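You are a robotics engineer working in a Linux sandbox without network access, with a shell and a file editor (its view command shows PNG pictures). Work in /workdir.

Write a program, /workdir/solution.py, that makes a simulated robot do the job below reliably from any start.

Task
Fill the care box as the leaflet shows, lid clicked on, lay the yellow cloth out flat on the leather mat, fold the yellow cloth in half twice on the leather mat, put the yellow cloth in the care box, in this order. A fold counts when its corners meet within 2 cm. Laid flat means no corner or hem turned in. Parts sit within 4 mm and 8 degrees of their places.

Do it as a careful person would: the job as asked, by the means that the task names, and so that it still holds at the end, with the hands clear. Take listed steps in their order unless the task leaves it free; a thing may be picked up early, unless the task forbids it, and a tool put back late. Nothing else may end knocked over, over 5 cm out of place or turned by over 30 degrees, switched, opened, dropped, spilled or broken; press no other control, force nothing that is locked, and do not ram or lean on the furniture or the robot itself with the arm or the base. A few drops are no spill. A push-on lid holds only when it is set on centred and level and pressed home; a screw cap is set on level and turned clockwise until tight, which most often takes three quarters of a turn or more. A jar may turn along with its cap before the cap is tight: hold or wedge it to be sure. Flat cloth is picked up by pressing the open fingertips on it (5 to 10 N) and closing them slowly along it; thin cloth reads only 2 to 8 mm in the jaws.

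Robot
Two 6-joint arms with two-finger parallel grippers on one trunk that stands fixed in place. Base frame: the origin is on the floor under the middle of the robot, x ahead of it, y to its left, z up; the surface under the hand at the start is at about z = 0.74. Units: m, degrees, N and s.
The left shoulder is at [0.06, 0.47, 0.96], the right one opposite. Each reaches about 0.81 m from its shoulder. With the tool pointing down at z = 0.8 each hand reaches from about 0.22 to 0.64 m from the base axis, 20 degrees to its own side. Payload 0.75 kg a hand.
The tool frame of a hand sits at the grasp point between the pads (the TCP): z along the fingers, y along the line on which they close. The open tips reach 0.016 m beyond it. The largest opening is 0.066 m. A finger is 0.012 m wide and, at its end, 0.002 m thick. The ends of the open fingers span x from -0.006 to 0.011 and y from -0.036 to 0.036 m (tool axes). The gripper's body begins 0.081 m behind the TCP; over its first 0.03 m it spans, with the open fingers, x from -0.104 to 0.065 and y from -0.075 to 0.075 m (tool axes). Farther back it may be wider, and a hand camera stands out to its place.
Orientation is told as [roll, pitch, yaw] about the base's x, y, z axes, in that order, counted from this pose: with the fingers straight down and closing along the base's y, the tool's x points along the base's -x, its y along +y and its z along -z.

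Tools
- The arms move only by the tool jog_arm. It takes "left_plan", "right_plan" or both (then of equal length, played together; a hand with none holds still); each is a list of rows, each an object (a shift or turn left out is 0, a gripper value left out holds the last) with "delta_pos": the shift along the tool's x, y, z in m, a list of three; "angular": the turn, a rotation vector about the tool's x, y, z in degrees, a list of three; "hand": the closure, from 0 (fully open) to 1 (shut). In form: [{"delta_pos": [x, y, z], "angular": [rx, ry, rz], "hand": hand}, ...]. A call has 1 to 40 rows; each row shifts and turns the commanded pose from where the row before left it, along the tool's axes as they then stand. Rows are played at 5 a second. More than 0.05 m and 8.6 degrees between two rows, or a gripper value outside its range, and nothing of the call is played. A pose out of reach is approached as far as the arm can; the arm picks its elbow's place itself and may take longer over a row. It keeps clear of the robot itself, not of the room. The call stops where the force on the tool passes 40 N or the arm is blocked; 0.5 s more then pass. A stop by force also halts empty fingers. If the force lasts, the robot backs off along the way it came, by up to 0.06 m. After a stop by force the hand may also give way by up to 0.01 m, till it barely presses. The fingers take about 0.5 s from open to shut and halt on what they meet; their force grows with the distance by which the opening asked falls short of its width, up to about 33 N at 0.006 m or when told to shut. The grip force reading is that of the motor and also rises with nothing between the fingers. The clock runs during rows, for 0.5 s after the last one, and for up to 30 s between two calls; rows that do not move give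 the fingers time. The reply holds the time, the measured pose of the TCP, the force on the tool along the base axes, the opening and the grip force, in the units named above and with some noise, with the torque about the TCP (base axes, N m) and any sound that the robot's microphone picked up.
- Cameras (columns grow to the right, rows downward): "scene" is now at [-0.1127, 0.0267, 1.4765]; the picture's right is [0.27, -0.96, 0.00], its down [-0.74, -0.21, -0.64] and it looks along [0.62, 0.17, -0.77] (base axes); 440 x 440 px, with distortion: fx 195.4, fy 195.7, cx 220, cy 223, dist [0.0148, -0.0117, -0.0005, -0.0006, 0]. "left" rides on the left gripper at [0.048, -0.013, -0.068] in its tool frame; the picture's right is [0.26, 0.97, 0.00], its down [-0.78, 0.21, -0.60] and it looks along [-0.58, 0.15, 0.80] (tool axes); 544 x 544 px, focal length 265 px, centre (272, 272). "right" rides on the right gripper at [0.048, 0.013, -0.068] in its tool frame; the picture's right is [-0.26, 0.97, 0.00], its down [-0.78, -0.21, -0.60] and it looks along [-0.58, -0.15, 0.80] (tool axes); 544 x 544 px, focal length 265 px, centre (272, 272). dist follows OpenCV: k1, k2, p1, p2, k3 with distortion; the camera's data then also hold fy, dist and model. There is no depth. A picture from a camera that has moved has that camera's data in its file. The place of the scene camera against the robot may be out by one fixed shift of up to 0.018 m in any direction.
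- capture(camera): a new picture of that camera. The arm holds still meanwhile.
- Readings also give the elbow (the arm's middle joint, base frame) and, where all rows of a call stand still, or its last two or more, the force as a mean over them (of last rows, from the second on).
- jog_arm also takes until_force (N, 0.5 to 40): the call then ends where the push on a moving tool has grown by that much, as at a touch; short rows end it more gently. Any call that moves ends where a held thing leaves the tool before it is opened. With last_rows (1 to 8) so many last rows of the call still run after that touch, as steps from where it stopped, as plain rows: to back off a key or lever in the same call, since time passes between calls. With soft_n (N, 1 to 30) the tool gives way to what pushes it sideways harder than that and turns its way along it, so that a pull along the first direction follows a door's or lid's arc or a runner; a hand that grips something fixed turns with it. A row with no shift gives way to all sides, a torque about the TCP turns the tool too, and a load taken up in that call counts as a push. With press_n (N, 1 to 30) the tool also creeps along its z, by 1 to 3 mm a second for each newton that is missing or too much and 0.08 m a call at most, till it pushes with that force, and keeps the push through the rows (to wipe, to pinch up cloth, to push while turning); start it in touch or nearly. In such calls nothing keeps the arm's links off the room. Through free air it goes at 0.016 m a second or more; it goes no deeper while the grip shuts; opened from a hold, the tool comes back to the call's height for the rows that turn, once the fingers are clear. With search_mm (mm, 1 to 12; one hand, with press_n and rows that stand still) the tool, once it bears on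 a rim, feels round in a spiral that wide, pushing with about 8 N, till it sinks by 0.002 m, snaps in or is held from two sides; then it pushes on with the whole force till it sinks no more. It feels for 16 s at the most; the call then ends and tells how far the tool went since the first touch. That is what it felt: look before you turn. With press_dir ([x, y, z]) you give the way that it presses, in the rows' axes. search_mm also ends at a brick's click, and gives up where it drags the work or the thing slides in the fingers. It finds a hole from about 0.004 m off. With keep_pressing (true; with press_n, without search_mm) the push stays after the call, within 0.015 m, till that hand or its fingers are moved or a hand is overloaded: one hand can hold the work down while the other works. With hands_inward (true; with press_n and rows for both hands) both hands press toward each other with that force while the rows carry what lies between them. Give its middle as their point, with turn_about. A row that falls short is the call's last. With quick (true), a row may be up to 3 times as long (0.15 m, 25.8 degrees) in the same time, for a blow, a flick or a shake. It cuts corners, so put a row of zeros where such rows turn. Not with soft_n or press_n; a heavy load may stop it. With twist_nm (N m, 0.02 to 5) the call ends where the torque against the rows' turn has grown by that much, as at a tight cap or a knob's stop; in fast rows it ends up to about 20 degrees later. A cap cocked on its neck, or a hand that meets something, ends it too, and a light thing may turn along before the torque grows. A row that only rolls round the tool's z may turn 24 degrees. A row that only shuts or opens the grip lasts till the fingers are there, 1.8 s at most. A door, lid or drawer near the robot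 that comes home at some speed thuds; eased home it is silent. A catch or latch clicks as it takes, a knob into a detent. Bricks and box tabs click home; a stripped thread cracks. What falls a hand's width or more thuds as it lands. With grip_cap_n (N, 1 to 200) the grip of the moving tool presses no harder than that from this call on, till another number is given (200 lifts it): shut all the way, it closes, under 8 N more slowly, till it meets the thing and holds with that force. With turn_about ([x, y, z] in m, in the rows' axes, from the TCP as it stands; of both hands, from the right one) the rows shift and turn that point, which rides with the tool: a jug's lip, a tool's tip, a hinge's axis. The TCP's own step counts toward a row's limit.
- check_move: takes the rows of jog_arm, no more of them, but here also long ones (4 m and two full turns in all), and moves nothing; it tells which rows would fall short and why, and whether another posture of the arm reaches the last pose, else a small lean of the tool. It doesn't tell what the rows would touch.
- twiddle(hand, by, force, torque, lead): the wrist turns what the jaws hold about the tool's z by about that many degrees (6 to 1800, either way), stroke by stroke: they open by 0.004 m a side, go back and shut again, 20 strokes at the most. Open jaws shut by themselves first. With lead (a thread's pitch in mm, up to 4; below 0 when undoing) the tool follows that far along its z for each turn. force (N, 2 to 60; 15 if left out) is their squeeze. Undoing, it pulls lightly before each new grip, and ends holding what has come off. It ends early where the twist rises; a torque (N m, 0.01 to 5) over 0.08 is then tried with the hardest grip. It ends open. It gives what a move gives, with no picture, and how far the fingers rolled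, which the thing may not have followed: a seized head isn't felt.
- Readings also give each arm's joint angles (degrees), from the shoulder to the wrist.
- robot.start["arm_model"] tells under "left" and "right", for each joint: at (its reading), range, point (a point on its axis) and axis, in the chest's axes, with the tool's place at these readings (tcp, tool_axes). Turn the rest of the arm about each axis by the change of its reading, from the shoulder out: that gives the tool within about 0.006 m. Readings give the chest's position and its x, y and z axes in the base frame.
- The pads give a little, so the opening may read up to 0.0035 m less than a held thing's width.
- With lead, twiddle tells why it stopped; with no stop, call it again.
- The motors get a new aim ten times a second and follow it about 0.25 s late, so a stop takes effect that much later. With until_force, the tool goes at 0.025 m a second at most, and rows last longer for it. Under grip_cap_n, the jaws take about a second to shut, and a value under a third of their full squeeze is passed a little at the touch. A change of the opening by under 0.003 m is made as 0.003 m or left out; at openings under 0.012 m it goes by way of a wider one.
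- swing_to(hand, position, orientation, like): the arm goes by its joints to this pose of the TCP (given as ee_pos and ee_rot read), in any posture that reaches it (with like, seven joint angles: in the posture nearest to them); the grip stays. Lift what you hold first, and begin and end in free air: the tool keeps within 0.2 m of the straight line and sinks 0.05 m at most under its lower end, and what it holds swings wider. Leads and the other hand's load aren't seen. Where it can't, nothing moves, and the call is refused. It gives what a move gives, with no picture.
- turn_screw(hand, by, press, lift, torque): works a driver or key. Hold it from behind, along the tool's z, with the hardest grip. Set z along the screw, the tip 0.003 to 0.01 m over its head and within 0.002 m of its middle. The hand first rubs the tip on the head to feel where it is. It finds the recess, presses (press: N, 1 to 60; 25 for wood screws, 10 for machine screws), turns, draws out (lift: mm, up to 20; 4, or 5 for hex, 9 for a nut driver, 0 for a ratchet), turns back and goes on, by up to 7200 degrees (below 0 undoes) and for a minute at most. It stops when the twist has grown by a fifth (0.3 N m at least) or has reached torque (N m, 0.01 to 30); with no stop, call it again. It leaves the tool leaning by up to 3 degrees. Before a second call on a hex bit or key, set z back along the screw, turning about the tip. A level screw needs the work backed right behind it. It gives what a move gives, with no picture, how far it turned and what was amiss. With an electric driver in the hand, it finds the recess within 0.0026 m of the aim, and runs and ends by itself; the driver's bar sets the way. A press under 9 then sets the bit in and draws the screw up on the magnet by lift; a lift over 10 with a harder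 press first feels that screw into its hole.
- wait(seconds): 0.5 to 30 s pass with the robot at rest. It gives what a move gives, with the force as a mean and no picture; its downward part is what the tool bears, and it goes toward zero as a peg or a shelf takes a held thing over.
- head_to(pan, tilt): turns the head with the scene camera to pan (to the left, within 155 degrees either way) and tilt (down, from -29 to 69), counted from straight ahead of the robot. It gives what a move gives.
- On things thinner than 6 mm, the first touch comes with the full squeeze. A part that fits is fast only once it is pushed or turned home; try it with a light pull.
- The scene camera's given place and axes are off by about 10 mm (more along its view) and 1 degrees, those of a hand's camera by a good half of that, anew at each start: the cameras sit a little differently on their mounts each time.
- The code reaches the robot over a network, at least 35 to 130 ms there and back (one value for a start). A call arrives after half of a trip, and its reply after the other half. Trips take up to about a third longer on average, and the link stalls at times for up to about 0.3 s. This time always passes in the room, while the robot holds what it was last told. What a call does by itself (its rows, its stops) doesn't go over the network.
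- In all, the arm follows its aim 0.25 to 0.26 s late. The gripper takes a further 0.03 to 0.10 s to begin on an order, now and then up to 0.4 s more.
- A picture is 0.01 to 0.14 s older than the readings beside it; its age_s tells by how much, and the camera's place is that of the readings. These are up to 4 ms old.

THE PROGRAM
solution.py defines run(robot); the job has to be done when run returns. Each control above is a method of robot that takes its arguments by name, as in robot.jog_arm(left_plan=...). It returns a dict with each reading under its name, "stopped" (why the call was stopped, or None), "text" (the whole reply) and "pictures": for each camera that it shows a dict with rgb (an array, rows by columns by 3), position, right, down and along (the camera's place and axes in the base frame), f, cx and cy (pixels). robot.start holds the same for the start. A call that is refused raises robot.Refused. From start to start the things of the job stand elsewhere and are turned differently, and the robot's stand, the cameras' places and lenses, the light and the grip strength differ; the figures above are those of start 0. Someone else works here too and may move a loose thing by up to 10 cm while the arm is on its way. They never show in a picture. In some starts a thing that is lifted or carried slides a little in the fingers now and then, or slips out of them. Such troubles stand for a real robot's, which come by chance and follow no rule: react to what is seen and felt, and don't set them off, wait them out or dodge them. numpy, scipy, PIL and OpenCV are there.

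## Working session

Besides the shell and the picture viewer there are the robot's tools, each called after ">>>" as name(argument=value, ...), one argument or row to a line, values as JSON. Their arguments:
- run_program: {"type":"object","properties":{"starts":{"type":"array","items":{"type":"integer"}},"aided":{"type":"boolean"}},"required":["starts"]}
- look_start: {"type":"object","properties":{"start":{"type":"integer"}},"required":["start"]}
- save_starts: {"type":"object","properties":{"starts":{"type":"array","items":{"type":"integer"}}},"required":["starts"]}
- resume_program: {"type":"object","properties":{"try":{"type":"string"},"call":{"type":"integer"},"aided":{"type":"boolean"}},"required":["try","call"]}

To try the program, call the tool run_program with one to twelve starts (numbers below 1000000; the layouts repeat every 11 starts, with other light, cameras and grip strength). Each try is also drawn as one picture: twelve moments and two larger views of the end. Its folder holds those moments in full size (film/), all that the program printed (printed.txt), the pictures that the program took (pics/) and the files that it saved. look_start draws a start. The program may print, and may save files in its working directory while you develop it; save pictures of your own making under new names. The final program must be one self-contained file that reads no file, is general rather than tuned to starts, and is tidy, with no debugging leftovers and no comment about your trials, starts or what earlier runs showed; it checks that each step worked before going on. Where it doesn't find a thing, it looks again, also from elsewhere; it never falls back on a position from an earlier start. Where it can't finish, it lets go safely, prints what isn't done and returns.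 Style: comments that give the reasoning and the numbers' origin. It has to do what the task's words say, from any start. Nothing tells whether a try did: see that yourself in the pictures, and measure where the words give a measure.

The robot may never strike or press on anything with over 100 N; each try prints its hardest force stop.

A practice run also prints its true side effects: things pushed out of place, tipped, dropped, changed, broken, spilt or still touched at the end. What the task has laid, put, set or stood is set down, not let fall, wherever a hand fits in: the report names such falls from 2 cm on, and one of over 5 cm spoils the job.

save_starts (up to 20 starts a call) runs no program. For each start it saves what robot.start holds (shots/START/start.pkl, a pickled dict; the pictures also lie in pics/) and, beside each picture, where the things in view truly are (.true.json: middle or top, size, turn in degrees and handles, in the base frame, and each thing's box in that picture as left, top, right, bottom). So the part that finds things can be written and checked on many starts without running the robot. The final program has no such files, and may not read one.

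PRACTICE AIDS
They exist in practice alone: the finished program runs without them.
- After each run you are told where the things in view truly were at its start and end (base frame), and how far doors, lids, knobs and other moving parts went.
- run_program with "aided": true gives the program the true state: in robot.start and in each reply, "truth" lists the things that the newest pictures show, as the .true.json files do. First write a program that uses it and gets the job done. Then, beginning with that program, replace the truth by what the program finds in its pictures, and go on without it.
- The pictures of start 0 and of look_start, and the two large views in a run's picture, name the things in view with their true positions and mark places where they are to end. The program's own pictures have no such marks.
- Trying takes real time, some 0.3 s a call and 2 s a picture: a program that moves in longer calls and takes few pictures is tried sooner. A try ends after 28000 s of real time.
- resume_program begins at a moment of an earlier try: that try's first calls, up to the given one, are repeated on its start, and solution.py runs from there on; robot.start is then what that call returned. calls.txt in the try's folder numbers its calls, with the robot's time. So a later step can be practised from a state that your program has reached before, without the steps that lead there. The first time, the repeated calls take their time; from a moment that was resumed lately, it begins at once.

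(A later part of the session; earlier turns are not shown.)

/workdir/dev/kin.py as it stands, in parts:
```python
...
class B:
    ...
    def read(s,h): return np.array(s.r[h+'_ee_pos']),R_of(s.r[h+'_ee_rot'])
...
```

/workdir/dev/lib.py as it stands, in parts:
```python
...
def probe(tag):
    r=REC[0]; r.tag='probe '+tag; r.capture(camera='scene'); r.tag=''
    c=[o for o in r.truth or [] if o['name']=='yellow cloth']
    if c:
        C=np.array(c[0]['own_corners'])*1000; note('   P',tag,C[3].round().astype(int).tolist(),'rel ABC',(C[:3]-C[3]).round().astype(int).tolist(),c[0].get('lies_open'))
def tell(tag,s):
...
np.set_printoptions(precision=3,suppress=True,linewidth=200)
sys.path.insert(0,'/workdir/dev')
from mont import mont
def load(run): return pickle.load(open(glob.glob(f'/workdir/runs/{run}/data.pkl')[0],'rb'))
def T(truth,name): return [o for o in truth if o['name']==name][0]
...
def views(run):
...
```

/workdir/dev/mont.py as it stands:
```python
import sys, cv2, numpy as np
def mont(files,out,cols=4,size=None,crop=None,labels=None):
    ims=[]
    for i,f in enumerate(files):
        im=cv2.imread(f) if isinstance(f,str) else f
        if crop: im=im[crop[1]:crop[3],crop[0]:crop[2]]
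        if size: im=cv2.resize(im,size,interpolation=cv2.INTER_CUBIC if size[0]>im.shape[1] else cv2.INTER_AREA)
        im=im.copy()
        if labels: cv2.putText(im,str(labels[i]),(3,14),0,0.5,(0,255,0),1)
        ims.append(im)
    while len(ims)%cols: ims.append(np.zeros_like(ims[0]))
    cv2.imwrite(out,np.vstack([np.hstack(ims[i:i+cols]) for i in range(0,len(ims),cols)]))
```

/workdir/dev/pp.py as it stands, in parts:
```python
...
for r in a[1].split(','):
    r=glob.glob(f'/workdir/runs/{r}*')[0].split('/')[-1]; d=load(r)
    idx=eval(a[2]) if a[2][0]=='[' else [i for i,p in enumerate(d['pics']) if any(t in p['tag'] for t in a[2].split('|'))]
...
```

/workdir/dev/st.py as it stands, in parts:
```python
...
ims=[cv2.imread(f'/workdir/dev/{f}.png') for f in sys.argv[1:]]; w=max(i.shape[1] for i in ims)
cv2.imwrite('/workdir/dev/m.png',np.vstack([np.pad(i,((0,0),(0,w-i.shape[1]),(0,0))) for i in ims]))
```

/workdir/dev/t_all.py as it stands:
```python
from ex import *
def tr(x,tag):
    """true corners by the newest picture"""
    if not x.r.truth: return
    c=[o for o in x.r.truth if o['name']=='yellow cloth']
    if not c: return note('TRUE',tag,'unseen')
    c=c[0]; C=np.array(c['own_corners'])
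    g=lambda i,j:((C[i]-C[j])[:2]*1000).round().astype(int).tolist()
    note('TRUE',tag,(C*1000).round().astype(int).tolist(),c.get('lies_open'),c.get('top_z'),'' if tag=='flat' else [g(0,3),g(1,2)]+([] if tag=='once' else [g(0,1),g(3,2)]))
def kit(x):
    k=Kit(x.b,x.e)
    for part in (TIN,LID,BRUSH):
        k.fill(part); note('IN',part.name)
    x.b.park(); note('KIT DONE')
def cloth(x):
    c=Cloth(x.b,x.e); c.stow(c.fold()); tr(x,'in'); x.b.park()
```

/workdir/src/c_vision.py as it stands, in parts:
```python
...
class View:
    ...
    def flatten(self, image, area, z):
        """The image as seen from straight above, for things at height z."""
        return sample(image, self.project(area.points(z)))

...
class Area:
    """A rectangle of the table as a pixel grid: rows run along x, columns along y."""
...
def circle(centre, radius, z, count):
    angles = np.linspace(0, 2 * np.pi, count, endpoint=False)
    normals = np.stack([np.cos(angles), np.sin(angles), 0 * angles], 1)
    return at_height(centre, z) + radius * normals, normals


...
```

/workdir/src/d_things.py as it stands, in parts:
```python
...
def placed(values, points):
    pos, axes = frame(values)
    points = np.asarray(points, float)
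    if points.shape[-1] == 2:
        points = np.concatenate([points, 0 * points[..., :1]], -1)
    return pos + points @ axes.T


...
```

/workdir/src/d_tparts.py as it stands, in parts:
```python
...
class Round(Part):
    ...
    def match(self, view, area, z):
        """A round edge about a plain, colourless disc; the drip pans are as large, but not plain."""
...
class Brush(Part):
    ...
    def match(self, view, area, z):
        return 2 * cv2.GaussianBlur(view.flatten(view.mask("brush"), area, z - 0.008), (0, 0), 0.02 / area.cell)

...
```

```bash
cd /workdir; for f in runs/102*/notes.txt; do echo "== $f"; grep -E 'flat|once|twice|turned|stowed|again|Trouble|Error|Miss|STOP|KIT|thud' $f | cut -c1-150; done
```

```text
== runs/102_start0/notes.txt
283 KIT DONE
375 flat 0.960 [279, 290, 295, 288] [417, 397] [101, 111, 97, 96] [423, 186] -1 TRUE 0.98 z750 [280, 290, 292, 294, 398, 419]
402 once 0.476 [132, 280, 147, 288] [324, 308] [107, 117, 101, 90] [389, 198] 0 TRUE 0.51 z765 [21, 44]
402 the first fold is uneven; trying again
464 a corner of the cloth was not gripped; trying again
489 a corner of the cloth was lost from sight; trying again
512 a corner of the cloth was lost from sight; trying again
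535 a corner of the cloth was lost from sight; trying again
558 a corner of the cloth was lost from sight; trying again
581 a corner of the cloth was lost from sight; trying again
604 a corner of the cloth was lost from sight; trying again
627 a corner of the cloth was lost from sight; trying again
650 a corner of the cloth was lost from sight; trying again
673 a corner of the cloth was lost from sight; trying again
696 a corner of the cloth was lost from sight; trying again
    return self.fold_twice(self.fold_once(self.lay_out()))
    raise Trouble("the cloth does not lie flat")
lib.Trouble: the cloth does not lie flat
== runs/102_start1/notes.txt
157 the lid was not gripped; trying again
327 the brush did not go in; trying again
391 the brush did not go in; trying again
555 the brush did not go in; trying again
581 the brush slipped; trying again
    raise Trouble(f"the {part.name} is not in its place")
lib.Trouble: the brush is not in its place
== runs/102_start10/notes.txt
298 KIT DONE
319 STOP 319 in row 6 (right hand): the held thing left the tool
389 flat 0.948 [285, 285, 274, 290] [401, 401] [99, 109, 117, 93] [427, 183] 0 TRUE 0.96 z758 [262, 284, 285, 291, 392, 402]
441 flat 0.969 [283, 289, 293, 290] [416, 401] [99, 110, 100, 99] [429, 185] 0 TRUE 0.98 z748 [284, 290, 293, 295, 403, 418]
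468 once 0.497 [126, 304, 144, 296] [332, 326] [92, 133, 100, 92] [403, 191] 0 TRUE 0.51 z758 [11, 18]
489 twice 0.242 [145, 148, 141, 140] [199, 206] [101, 105, 100, 91] [410, 274] -6 TRUE 0.26 z769 [13, 44, 52, 56, 88, 99]
507 turned 0.244 [144, 141, 141, 147] [206, 199] [110, 104, 90, 99] [416, 219] -2 TRUE 0.26 z766 [13, 40, 48, 58, 87, 99]
533 stowed 0.247 [143, 143, 138, 148] [205, 200] [110, 105, 109, 98] [414, 489] -1 TRUE 0.27 z766 [12, 41, 41, 64, 91, 98]
546 stowed 0.248 [144, 143, 138, 149] [205, 201] [107, 102, 109, 99] [412, 499] -1 TRUE 0.26 z766 [13, 40, 41, 64, 91, 98]
== runs/102_start3/notes.txt
288 KIT DONE
309 STOP 309 in row 6 (right hand): the held thing left the tool
379 flat 0.965 [282, 291, 290, 290] [416, 400] [100, 105, 102, 98] [425, 181] 1 TRUE 0.97 z750 [282, 291, 292, 293, 400, 419]
406 once 0.487 [132, 290, 141, 291] [326, 316] [124, 107, 97, 103] [402, 185] -5 TRUE 0.5 z763 [20, 34]
427 twice 0.242 [147, 152, 116, 136] [199, 189] [100, 97, 118, 102] [408, 265] -2 TRUE 0.25 z773 [21, 24, 25, 33, 34, 38]
427 the second fold is uneven; trying again
515 a corner of the cloth was lost from sight; trying again
634 a corner of the cloth was lost from sight; trying again
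687 a corner of the cloth was not gripped; trying again
742 a corner of the cloth was lost from sight; trying again
    return self.fold_twice(self.fold_once(self.lay_out()))
    raise Trouble("the cloth does not lie flat")
lib.Trouble: the cloth does not lie flat
== runs/102_start4/notes.txt
177 the lid was not gripped; trying again
553 KIT DONE
614 STOP 614 in row 6 (right hand): the held thing left the tool
645 flat 0.949 [283, 288, 291, 283] [415, 394] [102, 98, 101, 91] [435, 186] -1 TRUE 0.96 z752 [282, 283, 292, 292, 395, 417]
673 once 0.440 [131, 286, 136, 269] [311, 304] [100, 138, 103, 99] [416, 190] 0 TRUE 0.46 z766 [22, 35]
673 the first fold is uneven; trying again
822 STOP 822 in row 3 (right hand): the force on the tool passed its limit at 40 N (the reading
822 the fingers met something hard; trying again
825 STOP 825 in row 4 (left hand): the force on the tool passed its limit at 40 N (the readings
875 a corner of the cloth was lost from sight; trying again
898 a corner of the cloth was lost from sight; trying again
921 a corner of the cloth was lost from sight; trying again
944 a corner of the cloth was lost from sight; trying again
967 a corner of the cloth was lost from sight; trying again
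990 a corner of the cloth was lost from sight; trying again
1013 a corner of the cloth was lost from sight; trying again
    return self.fold_twice(self.fold_once(self.lay_out()))
    raise Trouble("the cloth does not lie flat")
lib.Trouble: the cloth does not lie flat
== runs/102_start5/notes.txt
252 STOP 252 in row 13 (right hand): the held thing left the tool
252 the brush slipped; trying again
281 the brush was not gripped; trying again
338 the brush was not gripped; trying again
364 the brush was not gripped; trying again
397 the brush was not gripped; trying again
425 the brush was not gripped; trying again
    raise Trouble(f"the {part.name} is not in its place")
lib.Trouble: the brush is not in its place
== runs/102_start6/notes.txt
288 KIT DONE
375 flat 0.966 [279, 290, 295, 291] [417, 399] [105, 111, 95, 97] [427, 181] 0 TRUE 0.97 z750 [279, 291, 291, 295, 400, 417]
401 once 0.499 [140, 288, 145, 301] [336, 318] [91, 145, 95, 92] [403, 181] -3 TRUE 0.51 z757 [13, 23]
422 twice 0.239 [140, 142, 145, 130] [186, 207] [131, 103, 107, 99] [411, 260] 0 TRUE 0.25 z777 [13, 22, 23, 53, 56, 66]
439 turned 0.242 [141, 146, 125, 145] [206, 187] [100, 111, 110, 130] [414, 220] -3 TRUE 0.26 z773 [12, 20, 21, 53, 56, 65]
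464 stowed 0.243 [141, 137, 141, 137] [207, 185] [98, 111, 114, 137] [416, 492] 0 TRUE 0.25 z776 [13, 20, 28, 54, 62, 66]
476 stowed 0.244 [143, 137, 136, 141] [207, 185] [98, 110, 116, 132] [415, 500] 0 TRUE 0.25 z775 [13, 20, 28, 54, 63, 67]
== runs/102_start7/notes.txt
183 the lid was not found within reach; trying again
328 KIT DONE
349 STOP 349 in row 6 (right hand): the held thing left the tool
416 flat 0.957 [280, 290, 293, 288] [413, 401] [103, 111, 100, 92] [436, 185] -1 TRUE 0.97 z749 [280, 288, 293, 294, 401, 415]
442 once 0.493 [125, 304, 145, 293] [330, 325] [98, 118, 96, 98] [411, 187] 1 TRUE 0.51 z761 [12, 13]
463 twice 0.232 [141, 150, 145, 117] [185, 204] [124, 110, 97, 100] [412, 263] 1 TRUE 0.24 z785 [11, 14, 18, 40, 49, 57]
463 the second fold is uneven; trying again
488 STOP 488 in row 6 (left hand): the held thing left the tool
542 a corner of the cloth was lost from sight; trying again
565 a corner of the cloth was lost from sight; trying again
588 a corner of the cloth was lost from sight; trying again
611 a corner of the cloth was lost from sight; trying again
634 a corner of the cloth was lost from sight; trying again
657 a corner of the cloth was lost from sight; trying again
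680 a corner of the cloth was lost from sight; trying again
703 a corner of the cloth was lost from sight; trying again
726 a corner of the cloth was lost from sight; trying again
749 a corner of the cloth was lost from sight; trying again
    return self.fold_twice(self.fold_once(self.lay_out()))
    raise Trouble("the cloth does not lie flat")
lib.Trouble: the cloth does not lie flat
== runs/102_start8/notes.txt
296 KIT DONE
320 STOP 320 in row 11 (right hand): the force on the tool passed its limit at 40 N (the readin
348 a corner of the cloth was lost from sight; trying again
402 a corner of the cloth was lost from sight; trying again
484 a corner of the cloth was lost from sight; trying again
507 a corner of the cloth was lost from sight; trying again
530 a corner of the cloth was lost from sight; trying again
553 a corner of the cloth was lost from sight; trying again
576 a corner of the cloth was lost from sight; trying again
599 a corner of the cloth was lost from sight; trying again
    return self.fold_twice(self.fold_once(self.lay_out()))
    raise Trouble("the cloth does not lie flat")
lib.Trouble: the cloth does not lie flat
== runs/102_start9/notes.txt
123 the tin was not gripped; trying again
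318 KIT DONE
410 flat 0.957 [280, 288, 291, 286] [415, 394] [100, 109, 99, 97] [431, 182] 0 TRUE 0.98 z749 [279, 287, 292, 293, 396, 418]
438 once 0.476 [115, 301, 143, 296] [324, 327] [118, 121, 95, 88] [401, 176] -5 TRUE 0.51 z768 [16, 18]
438 the first fold is uneven; trying again
624 STOP 624 in row 21 (right hand): the held thing left the tool
624 the cloth slipped; trying again
678 a corner of the cloth was lost from sight; trying again
702 a corner of the cloth was lost from sight; trying again
725 a corner of the cloth was lost from sight; trying again
748 a corner of the cloth was lost from sight; trying again
772 a corner of the cloth was lost from sight; trying again
796 a corner of the cloth was lost from sight; trying again
    return self.fold_twice(self.fold_once(self.lay_out()))
    raise Trouble("the cloth does not lie flat")
lib.Trouble: the cloth does not lie flat
```

```bash
cd /workdir; cat > dev/at.py <<'EOF'
"""top views at note tags: at.py RUN[,RUN] tag[|tag] cols [x0 y0 x1 y1 cell] ; env K = which occurrences"""
import sys,os,re; sys.path.insert(0,'/workdir/dev')
from lib import *
a=sys.argv; box=[float(v) for v in a[4:9]] if len(a)>4 else [0.26,0.0,0.62,0.37,0.0012]
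ims=[];lab=[]
for r in [q for r in a[1].split(',') for q in sorted(glob.glob(f'/workdir/runs/{r}'+('' if '_' in r else '*')))]:
    ns=[(int(l.split()[0]),l.split()[1]) for l in open(r+'/notes.txt') if re.match(r'\d+ (%s) '%a[2],l)]
    if 'K' in os.environ: ns=eval('ns[%s]'%os.environ['K'])
    if not ns: continue
    r=r.split('/')[-1]; d,V=views(r); start=int(r.split('start')[1]); dy=0.05*(start%11==8)
    for n,tag in ns:
        i=max(i for i,p in enumerate(d['pics']) if p['n']<=n and p['cam']!='scene')
        v=V(i); A=Area((box[0],box[1]+dy),(box[2],box[3]+dy),box[4]); im=np.clip(v.flatten(v.rgb,A,d['cal']['mat'][2]+0.001),0,255).astype(np.uint8)[::-1,::-1,::-1].copy()
        t=[o for o in d['pics'][i]['truth'] or [] if o['name']=='yellow cloth']
        if t:
            m=d['cal']['mat']
            for k,c in enumerate(t[0]['own_corners']):
                p=placed(m,np.array(c)-[0.455,0.195+dy,0.742]); q=np.array(A.shape)-1-(p[:2]-A.low)/A.cell
                cv2.circle(im,(int(q[1]),int(q[0])),2,(255,0,0),-1); cv2.putText(im,'ABCD'[k],(int(q[1])+3,int(q[0])-3),0,0.4,(255,0,0),1)
        ims.append(im); lab.append(f"{r[:3]}_{start} {tag} n{n}")
mont(ims,'/workdir/dev/m.png',cols=int(a[3]),size=ims[0].shape[1::-1],labels=lab); print(len(ims))
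EOF
python dev/at.py 102 'flat|once|twice' 5; for s in 0 3 4 6 7 9 10; do grep -B5 ' once ' runs/102_start$s/notes.txt | grep 'pinch\|width' | awk '{$1="";printf "%s |",$0}'; echo; done
```

```text
19
 pinch left [1. 0.1 1.3] 0 | width 0.002 | pinch right [2.5 3.2 0.3] 24 | width 0.002 |
 pinch left [0.5 0.1 0.7] 0 | width 0.0023 | pinch right [2.7 1.4 2. ] 24 | width 0.0023 |
 pinch left [1.2 0.3 0.5] 0 | width 0.002 | pinch right [2.6 5.2 0.7] 24 | width 0.002 |
 pinch left [1.2 0.8 0.8] 0 | width 0.0022 | pinch right [ 1.9 0.9 -0.1] 24 | width 0.0022 |
 pinch left [ 0.9 -1.7 1.3] 0 | width 0.002 | pinch right [1.5 2.8 1.5] 24 | width 0.0034 |
 pinch left [ 1.3 -0.5 1.1] 0 | width 0.002 | pinch right [0.3 0.7 0.8] 24 | width 0.002 |
 pinch left [0.4 0. 0.4] 0 | width 0.0021 | pinch right [1.6 2.8 0.9] 24 | width 0.0021 |
```

View /workdir/dev/m.png

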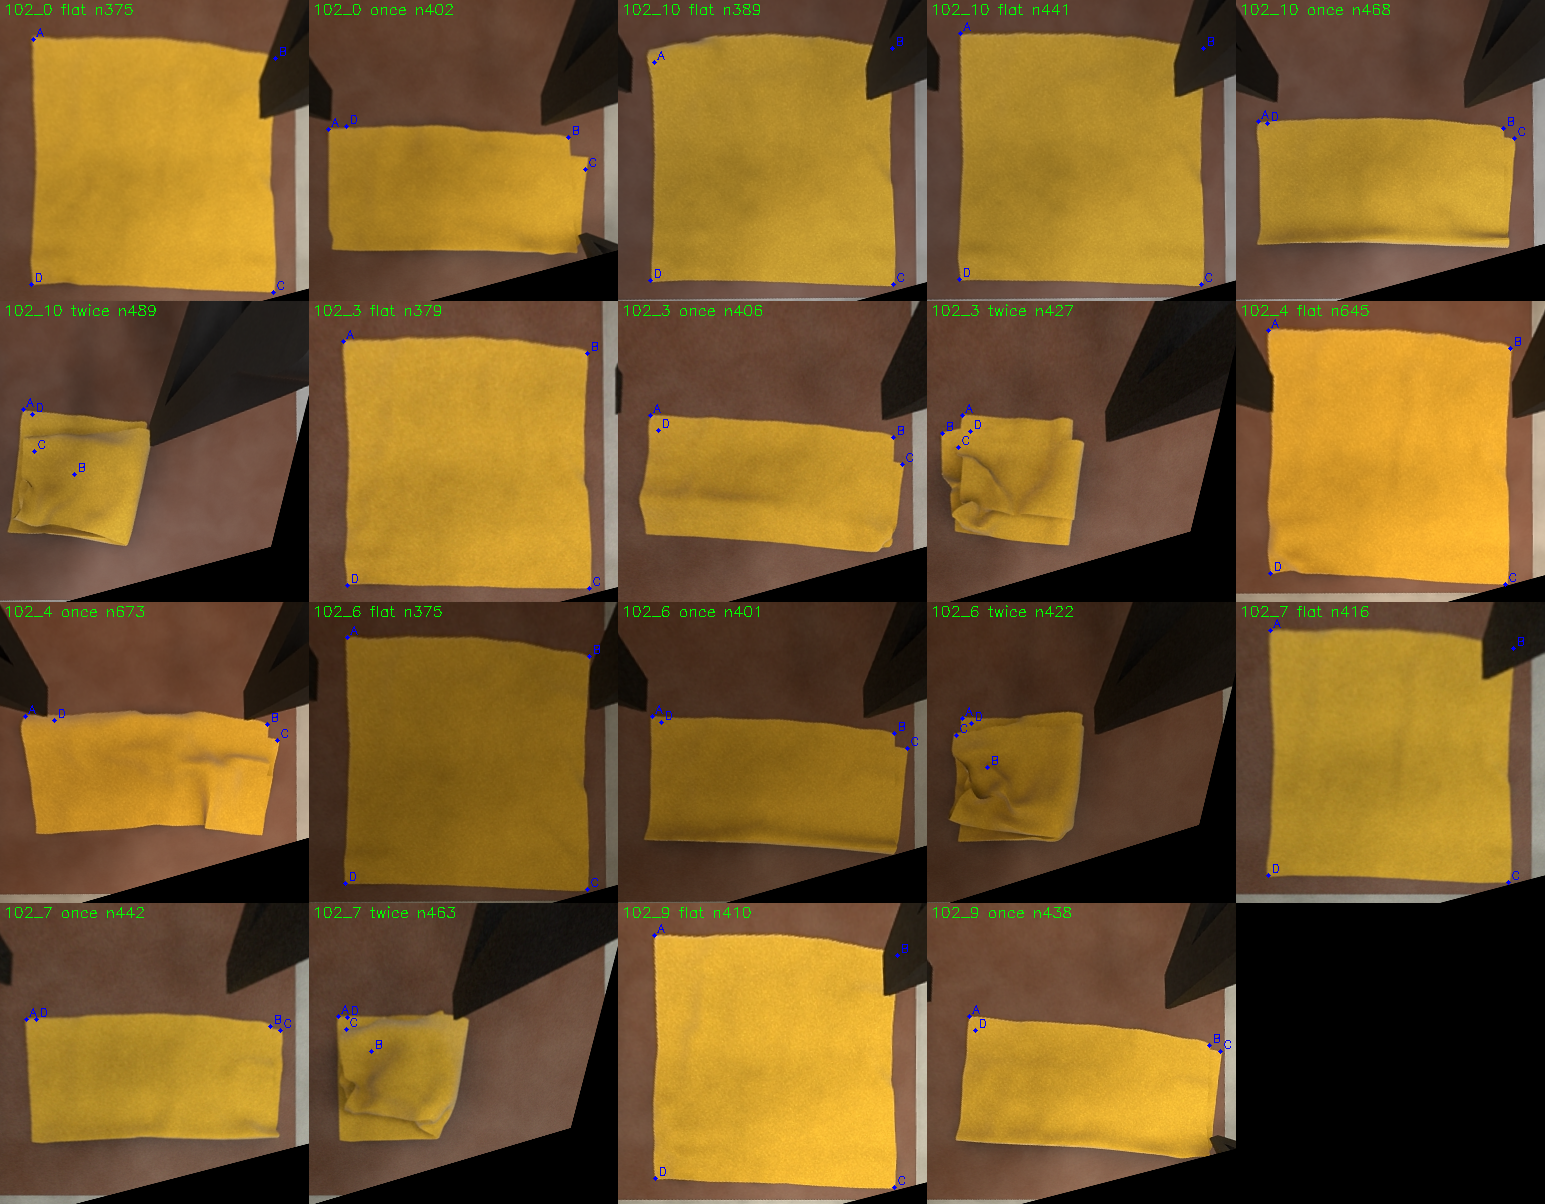

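```bash
cd /workdir; python - <<'EOF'
import sys; sys.path.insert(0,'/workdir/dev')
from lib import *
ims=[];lab=[]
for r,n in (('102_start0',375),('102_start3',379),('102_start6',375),('102_start9',410)):
    d,V=views(r)
    I=[i for i,p in enumerate(d['pics']) if p['n']<=n and p['cam']!='scene'][-2:]
    for i in I:
        v=V(i); A=Area((0.27,0.02),(0.60,0.14),0.0005); im=v.flatten(v.rgb,A,0.743)
        m=np.median(im[200:400,120:],axis=(0,1)); im=np.clip((im.mean(2)/m.mean()-1)*500+150,0,255).astype(np.uint8)[::-1,::-1]
        ims.append(cv2.cvtColor(np.ascontiguousarray(im),cv2.COLOR_GRAY2BGR)); lab.append(r[4:])
mont(ims,'dev/m.png',cols=8,size=(180,495),labels=lab)
EOF
```

```text
(no output)
```

View /workdir/dev/m.png

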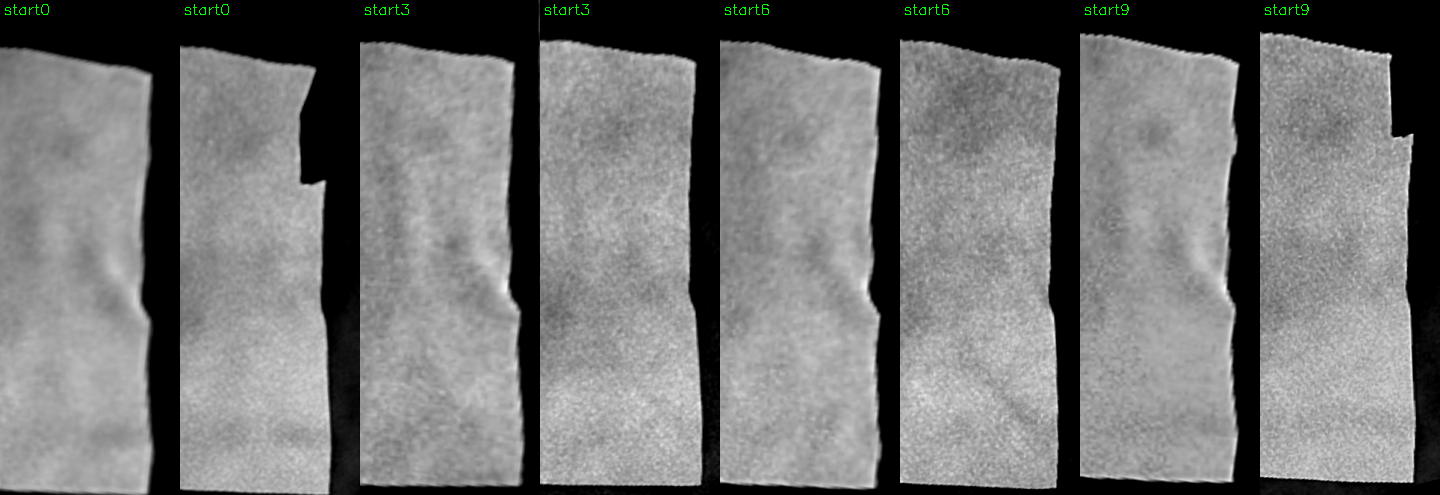

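```bash
cd /workdir; cat dev/t_two.py; for r in $(ls runs | grep -E '^0(6[3-9]|7|8|90)'); do echo "$r $(grep -h JOB runs/$r/printed.txt | cut -c1-90) | $(grep -h ' width' runs/$r/notes.txt | awk '{printf "%s ",$3}') | $(grep -h ' twice' runs/$r/notes.txt | grep -o 'z7.*' | head -1)"; done; for s in 0 3 4 6 7 9 10; do python - $s <<'EOF'
import sys; sys.path.insert(0,'/workdir/dev')
from lib import *
r='102_start'+sys.argv[1]; d=load(r); L=open(f'runs/{r}/notes.txt').read().split('\n')
k=[i for i,l in enumerate(L) if ' once ' in l][0]; n=int(L[k].split()[0]); n0=[int(l.split()[0]) for l in L[:k] if ' flat ' in l][-1]
C=lambda n:np.array(T([p for p in d['pics'] if p['n']<=n][-1]['truth'],'yellow cloth')['own_corners'])*1000
c=C(n); print(r,'D-A',(c[3]-c[0]).round(),'C-B',(c[2]-c[1]).round())
EOF
done
```

```text
from t_all import *
def spin(c,s,by=90,shift=(0.0,-0.075),force=3):
    b=c.body; place=s.centre+[*shift,0]; first=s.yaw
    c.come_down('left',at_tips(s.centre+0.002*UP,attitude(first)),MAX_OPEN,within=0.002)
    c.rub('left',force,*(at_tips(s.centre+t*(place-s.centre)+0.003*UP,attitude(first+t*by)) for t in (0.5,1)))
    b.shift('left',0.04*UP,step=0.015)
    s=c.look(place,0.36,0.001); tell('once',s); return s
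def tent2(c,sheet,leans=(22,33),ins=(0.013,0.011),w=0.05,order=('right','left'),end=0.085,back=0.04,low=0.016,slack=0.003):
    body,corners=c.body,sheet.corners
    middles = {"right": (corners[0] + corners[1]) / 2, "left": (corners[2] + corners[3]) / 2}
    left = unit(middles["left"] - middles["right"]); near = np.cross(UP, left)
    spots = {"left": sheet.edge(middles["left"], left) - ins[0] * left, "right": sheet.edge(middles["right"], -left) + ins[1] * left}
    poses={'left':c.touching("left", spots["left"], bearing(-left),leans[0]),'right':c.touching("right", spots["right"], bearing(left), leans[1])}
    for h in order:
        if not c.pinch(h,poses[h],w,squeeze=200): raise Miss('grip')
    held = {hand: (body.fingertips(hand), body.pose(hand)[1]) for hand in HANDS}
    def both(nearer, height, lean):
        turn = rot(np.radians(lean) * np.cross(UP, near))
        return {hand: (tips + nearer * near + height * UP + slack/2*left*(1 if hand=='right' else -1) - TIP * turn @ axes[:, 2], turn @ axes) for hand, (tips, axes) in held.items()}
    c.carry(both(0, 0.05, 0), step=0.015); body.robot.tag='lift'; c.eyes.shoot('left'); body.robot.tag=''; probe('lift')
    c.carry(both(0, 0.165, 0), step=0.015); probe('up')
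    c.carry(both(-back-0.01, 0.16, 20), *(both((end+back) * t - back, 0.135 - (0.135-low) * t, 20 + 25 * t) for t in np.linspace(0, 1, 6)), step=0.012); probe('down')
    c.let_go(HANDS, 0.02, 0.025)
    s=c.look(sheet.centre, 0.28, 0.004); tell('twice',s); return s
def go(x):
    c=Cloth(x.b,x.e); b=x.b; J=nextjob()
    if J.pop('spin',0): s=spin(c,c.look(c.middle,0.34,0.001))
    else: s=c.look(c.middle+[0,-0.07,0],0.36,0.001)
    tent2(c,s,**J); tr(x,'twice')
063_start0  | 0.014 0.002  | 
064_start2  | 0.0022 0.0024  | 
065_start2  | 0.0022 0.0094  | 
066_start2  | 0.0022 0.0026 0.0066 0.0099 0.0082 0.0118  | 
067_start2  | 0.0022 0.0021 0.0022 0.0125  | 
068_start2  | 0.0022 0.0086 0.0022 0.0085 0.0123  | z768 [2, 8, 8, 128, 132, 134]
069_start2 JOB L=[dict(w=.044,gap=.004,roll=1.5,pin=0),dict(),dict(),dict(roll=5),dict(roll=5),dict(r |  | 
070_start2 JOB L=[dict(),dict(),dict(roll=5),dict(roll=5),dict(roll=3,sweep=8),dict(roll=3,sweep=8)] |  | 
071_start2 JOB stow=1 | 0.0026  | z763 [8, 10, 16, 21, 26, 31]
072_start2 JOB go=1 | 0.0091  | z784 [8, 17, 21, 223, 228, 230]
073_start2 JOB L=[dict(t='across'),dict(t='across'),dict(t='along'),dict(t='along'),dict(t='across',w | 0.0022 0.0104 0.0034 0.0022 0.0115 0.0019  | 
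074_start2 JOB a=0.0 | 0.0022  | z767 [8, 12, 15, 17, 26, 32]
075_start2 JOB a=0.035 | 0.0019  | 
076_start2 JOB a=0.055 | 0.0022  | z774 [2, 24, 25, 35, 37, 49]
077_start2 JOB go=0 | 0.0022  | z760 [7, 9, 16, 16, 24, 32]
078_start2 JOB go=0 | 0.0099  | z780 [7, 16, 23, 26, 27, 28]
079_start2 JOB go=0,a=0.04 | 0.0109  | z772 [8, 9, 11, 230, 236, 236]
080_start2 JOB go=0,a=0.03,lean=15 | 0.0024  | z776 [7, 14, 15, 15, 19, 21]
081_start2 JOB go=0 | 0.0026  | z769 [3, 6, 7, 7, 8, 9]
082_start2 JOB go=0 | 0.0024  | z777 [7, 22, 30, 36, 37, 38]
083_start2 JOB go=0,a=0.065 | 0.0024  | z772 [7, 14, 21, 33, 37, 39]
084_start2 JOB by=90 |  | 
085_start2 JOB spin=1 | 0.0058 0.0067  | z793 [16, 58, 66, 69, 72, 78]
086_start2 JOB a=0.095,bias=0.015 | 0.0035  | z763 [4, 7, 7, 10, 11, 16]
087_start2 JOB a=0.05,comb=0.02,L=0.058 | 0.0022  | z781 [7, 9, 18, 25, 25, 33]
088_start2 JOB a=0.05,comb=0.02,L=0.058 | 0.0029  | z780 [8, 10, 12, 18, 19, 26]
089_start2 JOB a=0.095,bias=0.015,comb=0.02,L=0.058 | 0.0064  | z761 [4, 7, 28, 32, 34, 38]
090_start2 JOB go=1 | 0.0034  | z765 [4, 6, 8, 9, 9, 13]
102_start0 D-A [  3. -21.   0.] C-B [-39. -20.   0.]
102_start3 D-A [-18.  -9.   0.] C-B [-32. -11.   0.]
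102_start4 D-A [ -5. -35.   0.] C-B [-19. -12.   0.]
102_start6 D-A [ -7. -11.  -3.] C-B [-18. -15.   0.]
102_start7 D-A [  0. -12.  -1.] C-B [ -5. -12.   0.]
102_start9 D-A [-17.  -7.   0.] C-B [ -8. -14.   0.]
102_start10 D-A [ -3. -11.   0.] C-B [-12. -13.   0.]
```

```bash
cd /workdir; python dev/at.py 071,074,076,077,078,080,081,082,083,085,086,087,088,089,090 twice 5 0.30 0.15 0.53 0.38 0.00085
```

```text
15
```

View /workdir/dev/m.png

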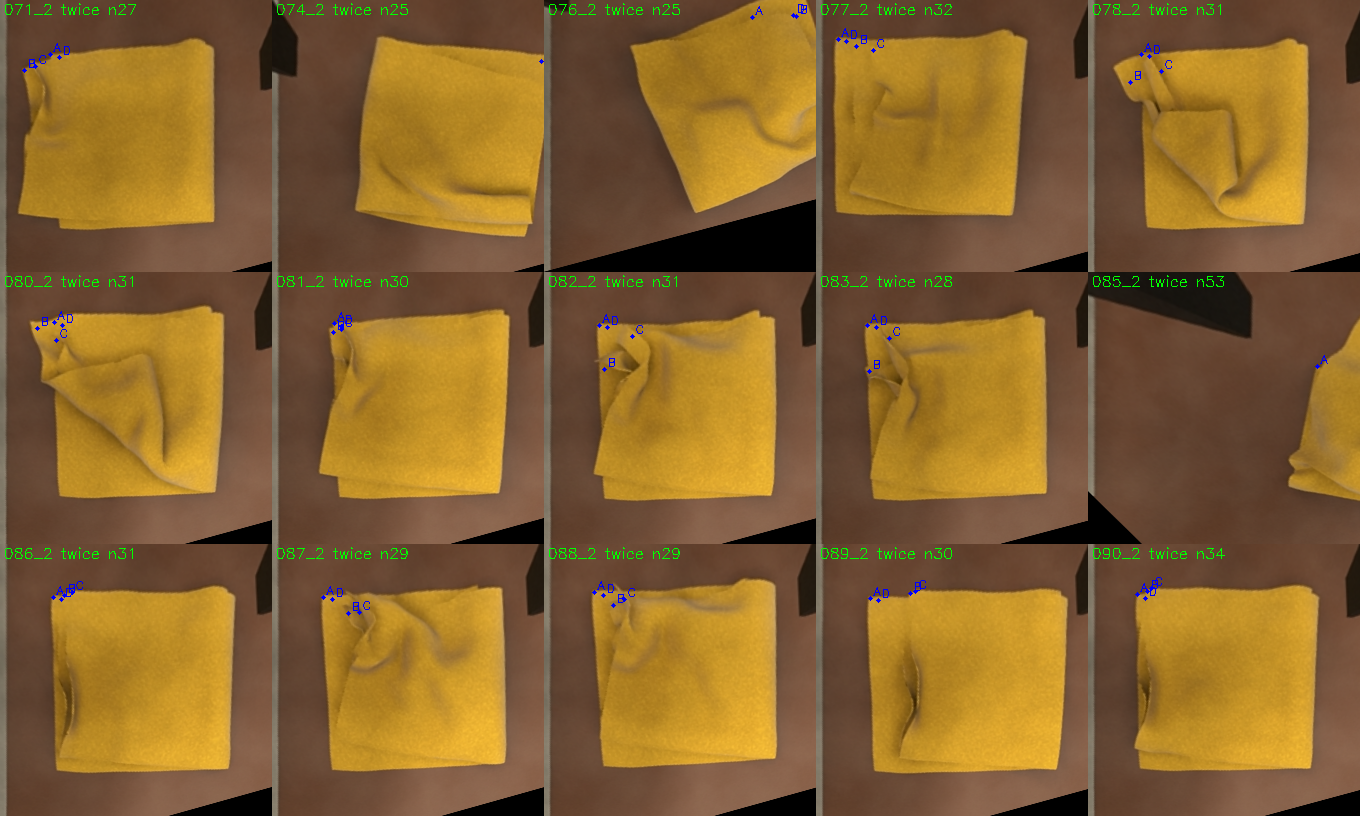

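```bash
cd /workdir; python - <<'EOF'
import sys; sys.path.insert(0,'/workdir/dev')
from lib import *
ims=[];lab=[]
for s in (0,3,4,7,8,9):
    r=f'102_start{s}'; d,V=views(r); dy=0.05*(s==8); L=open(f'runs/{r}/notes.txt').read().split('\n')
    ns=[int(l.split()[0]) for l in L if ' seen ' in l]; last=None; k=0
    for n in ns[(0 if s==8 else 2):]:
        i=max(i for i,p in enumerate(d['pics']) if p['n']<=n and p['cam']!='scene')-1
        t=[o for o in d['pics'][i]['truth'] or [] if o['name']=='yellow cloth'][0]; C=np.array(t['own_corners'])
        if last is not None and abs(C-last).max()<0.02: continue
        last=C; k+=1
        if k==1 or k>5: continue
        v=V(i); A=Area((0.22,-0.22+dy),(0.58,0.38+dy),0.0016); im=np.clip(v.flatten(v.rgb,A,0.743),0,255).astype(np.uint8)[::-1,::-1,::-1].copy(); m=d['cal']['mat']
        for j,c in enumerate(C):
            p=placed(m,np.array(c)-[0.455,0.195+dy,0.742]); q=np.array(A.shape)-1-(p[:2]-A.low)/A.cell
            cv2.circle(im,(int(q[1]),int(q[0])),2,(255,0,0),-1); cv2.putText(im,'ABCD'[j],(int(q[1])+3,int(q[0])-3),0,0.4,(255,0,0),1)
        ims.append(im); lab.append(f'{s} n{n}')
mont(ims,'dev/m.png',cols=4,size=ims[0].shape[1::-1],labels=lab); print(len(ims))
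EOF
```

```text
19
```

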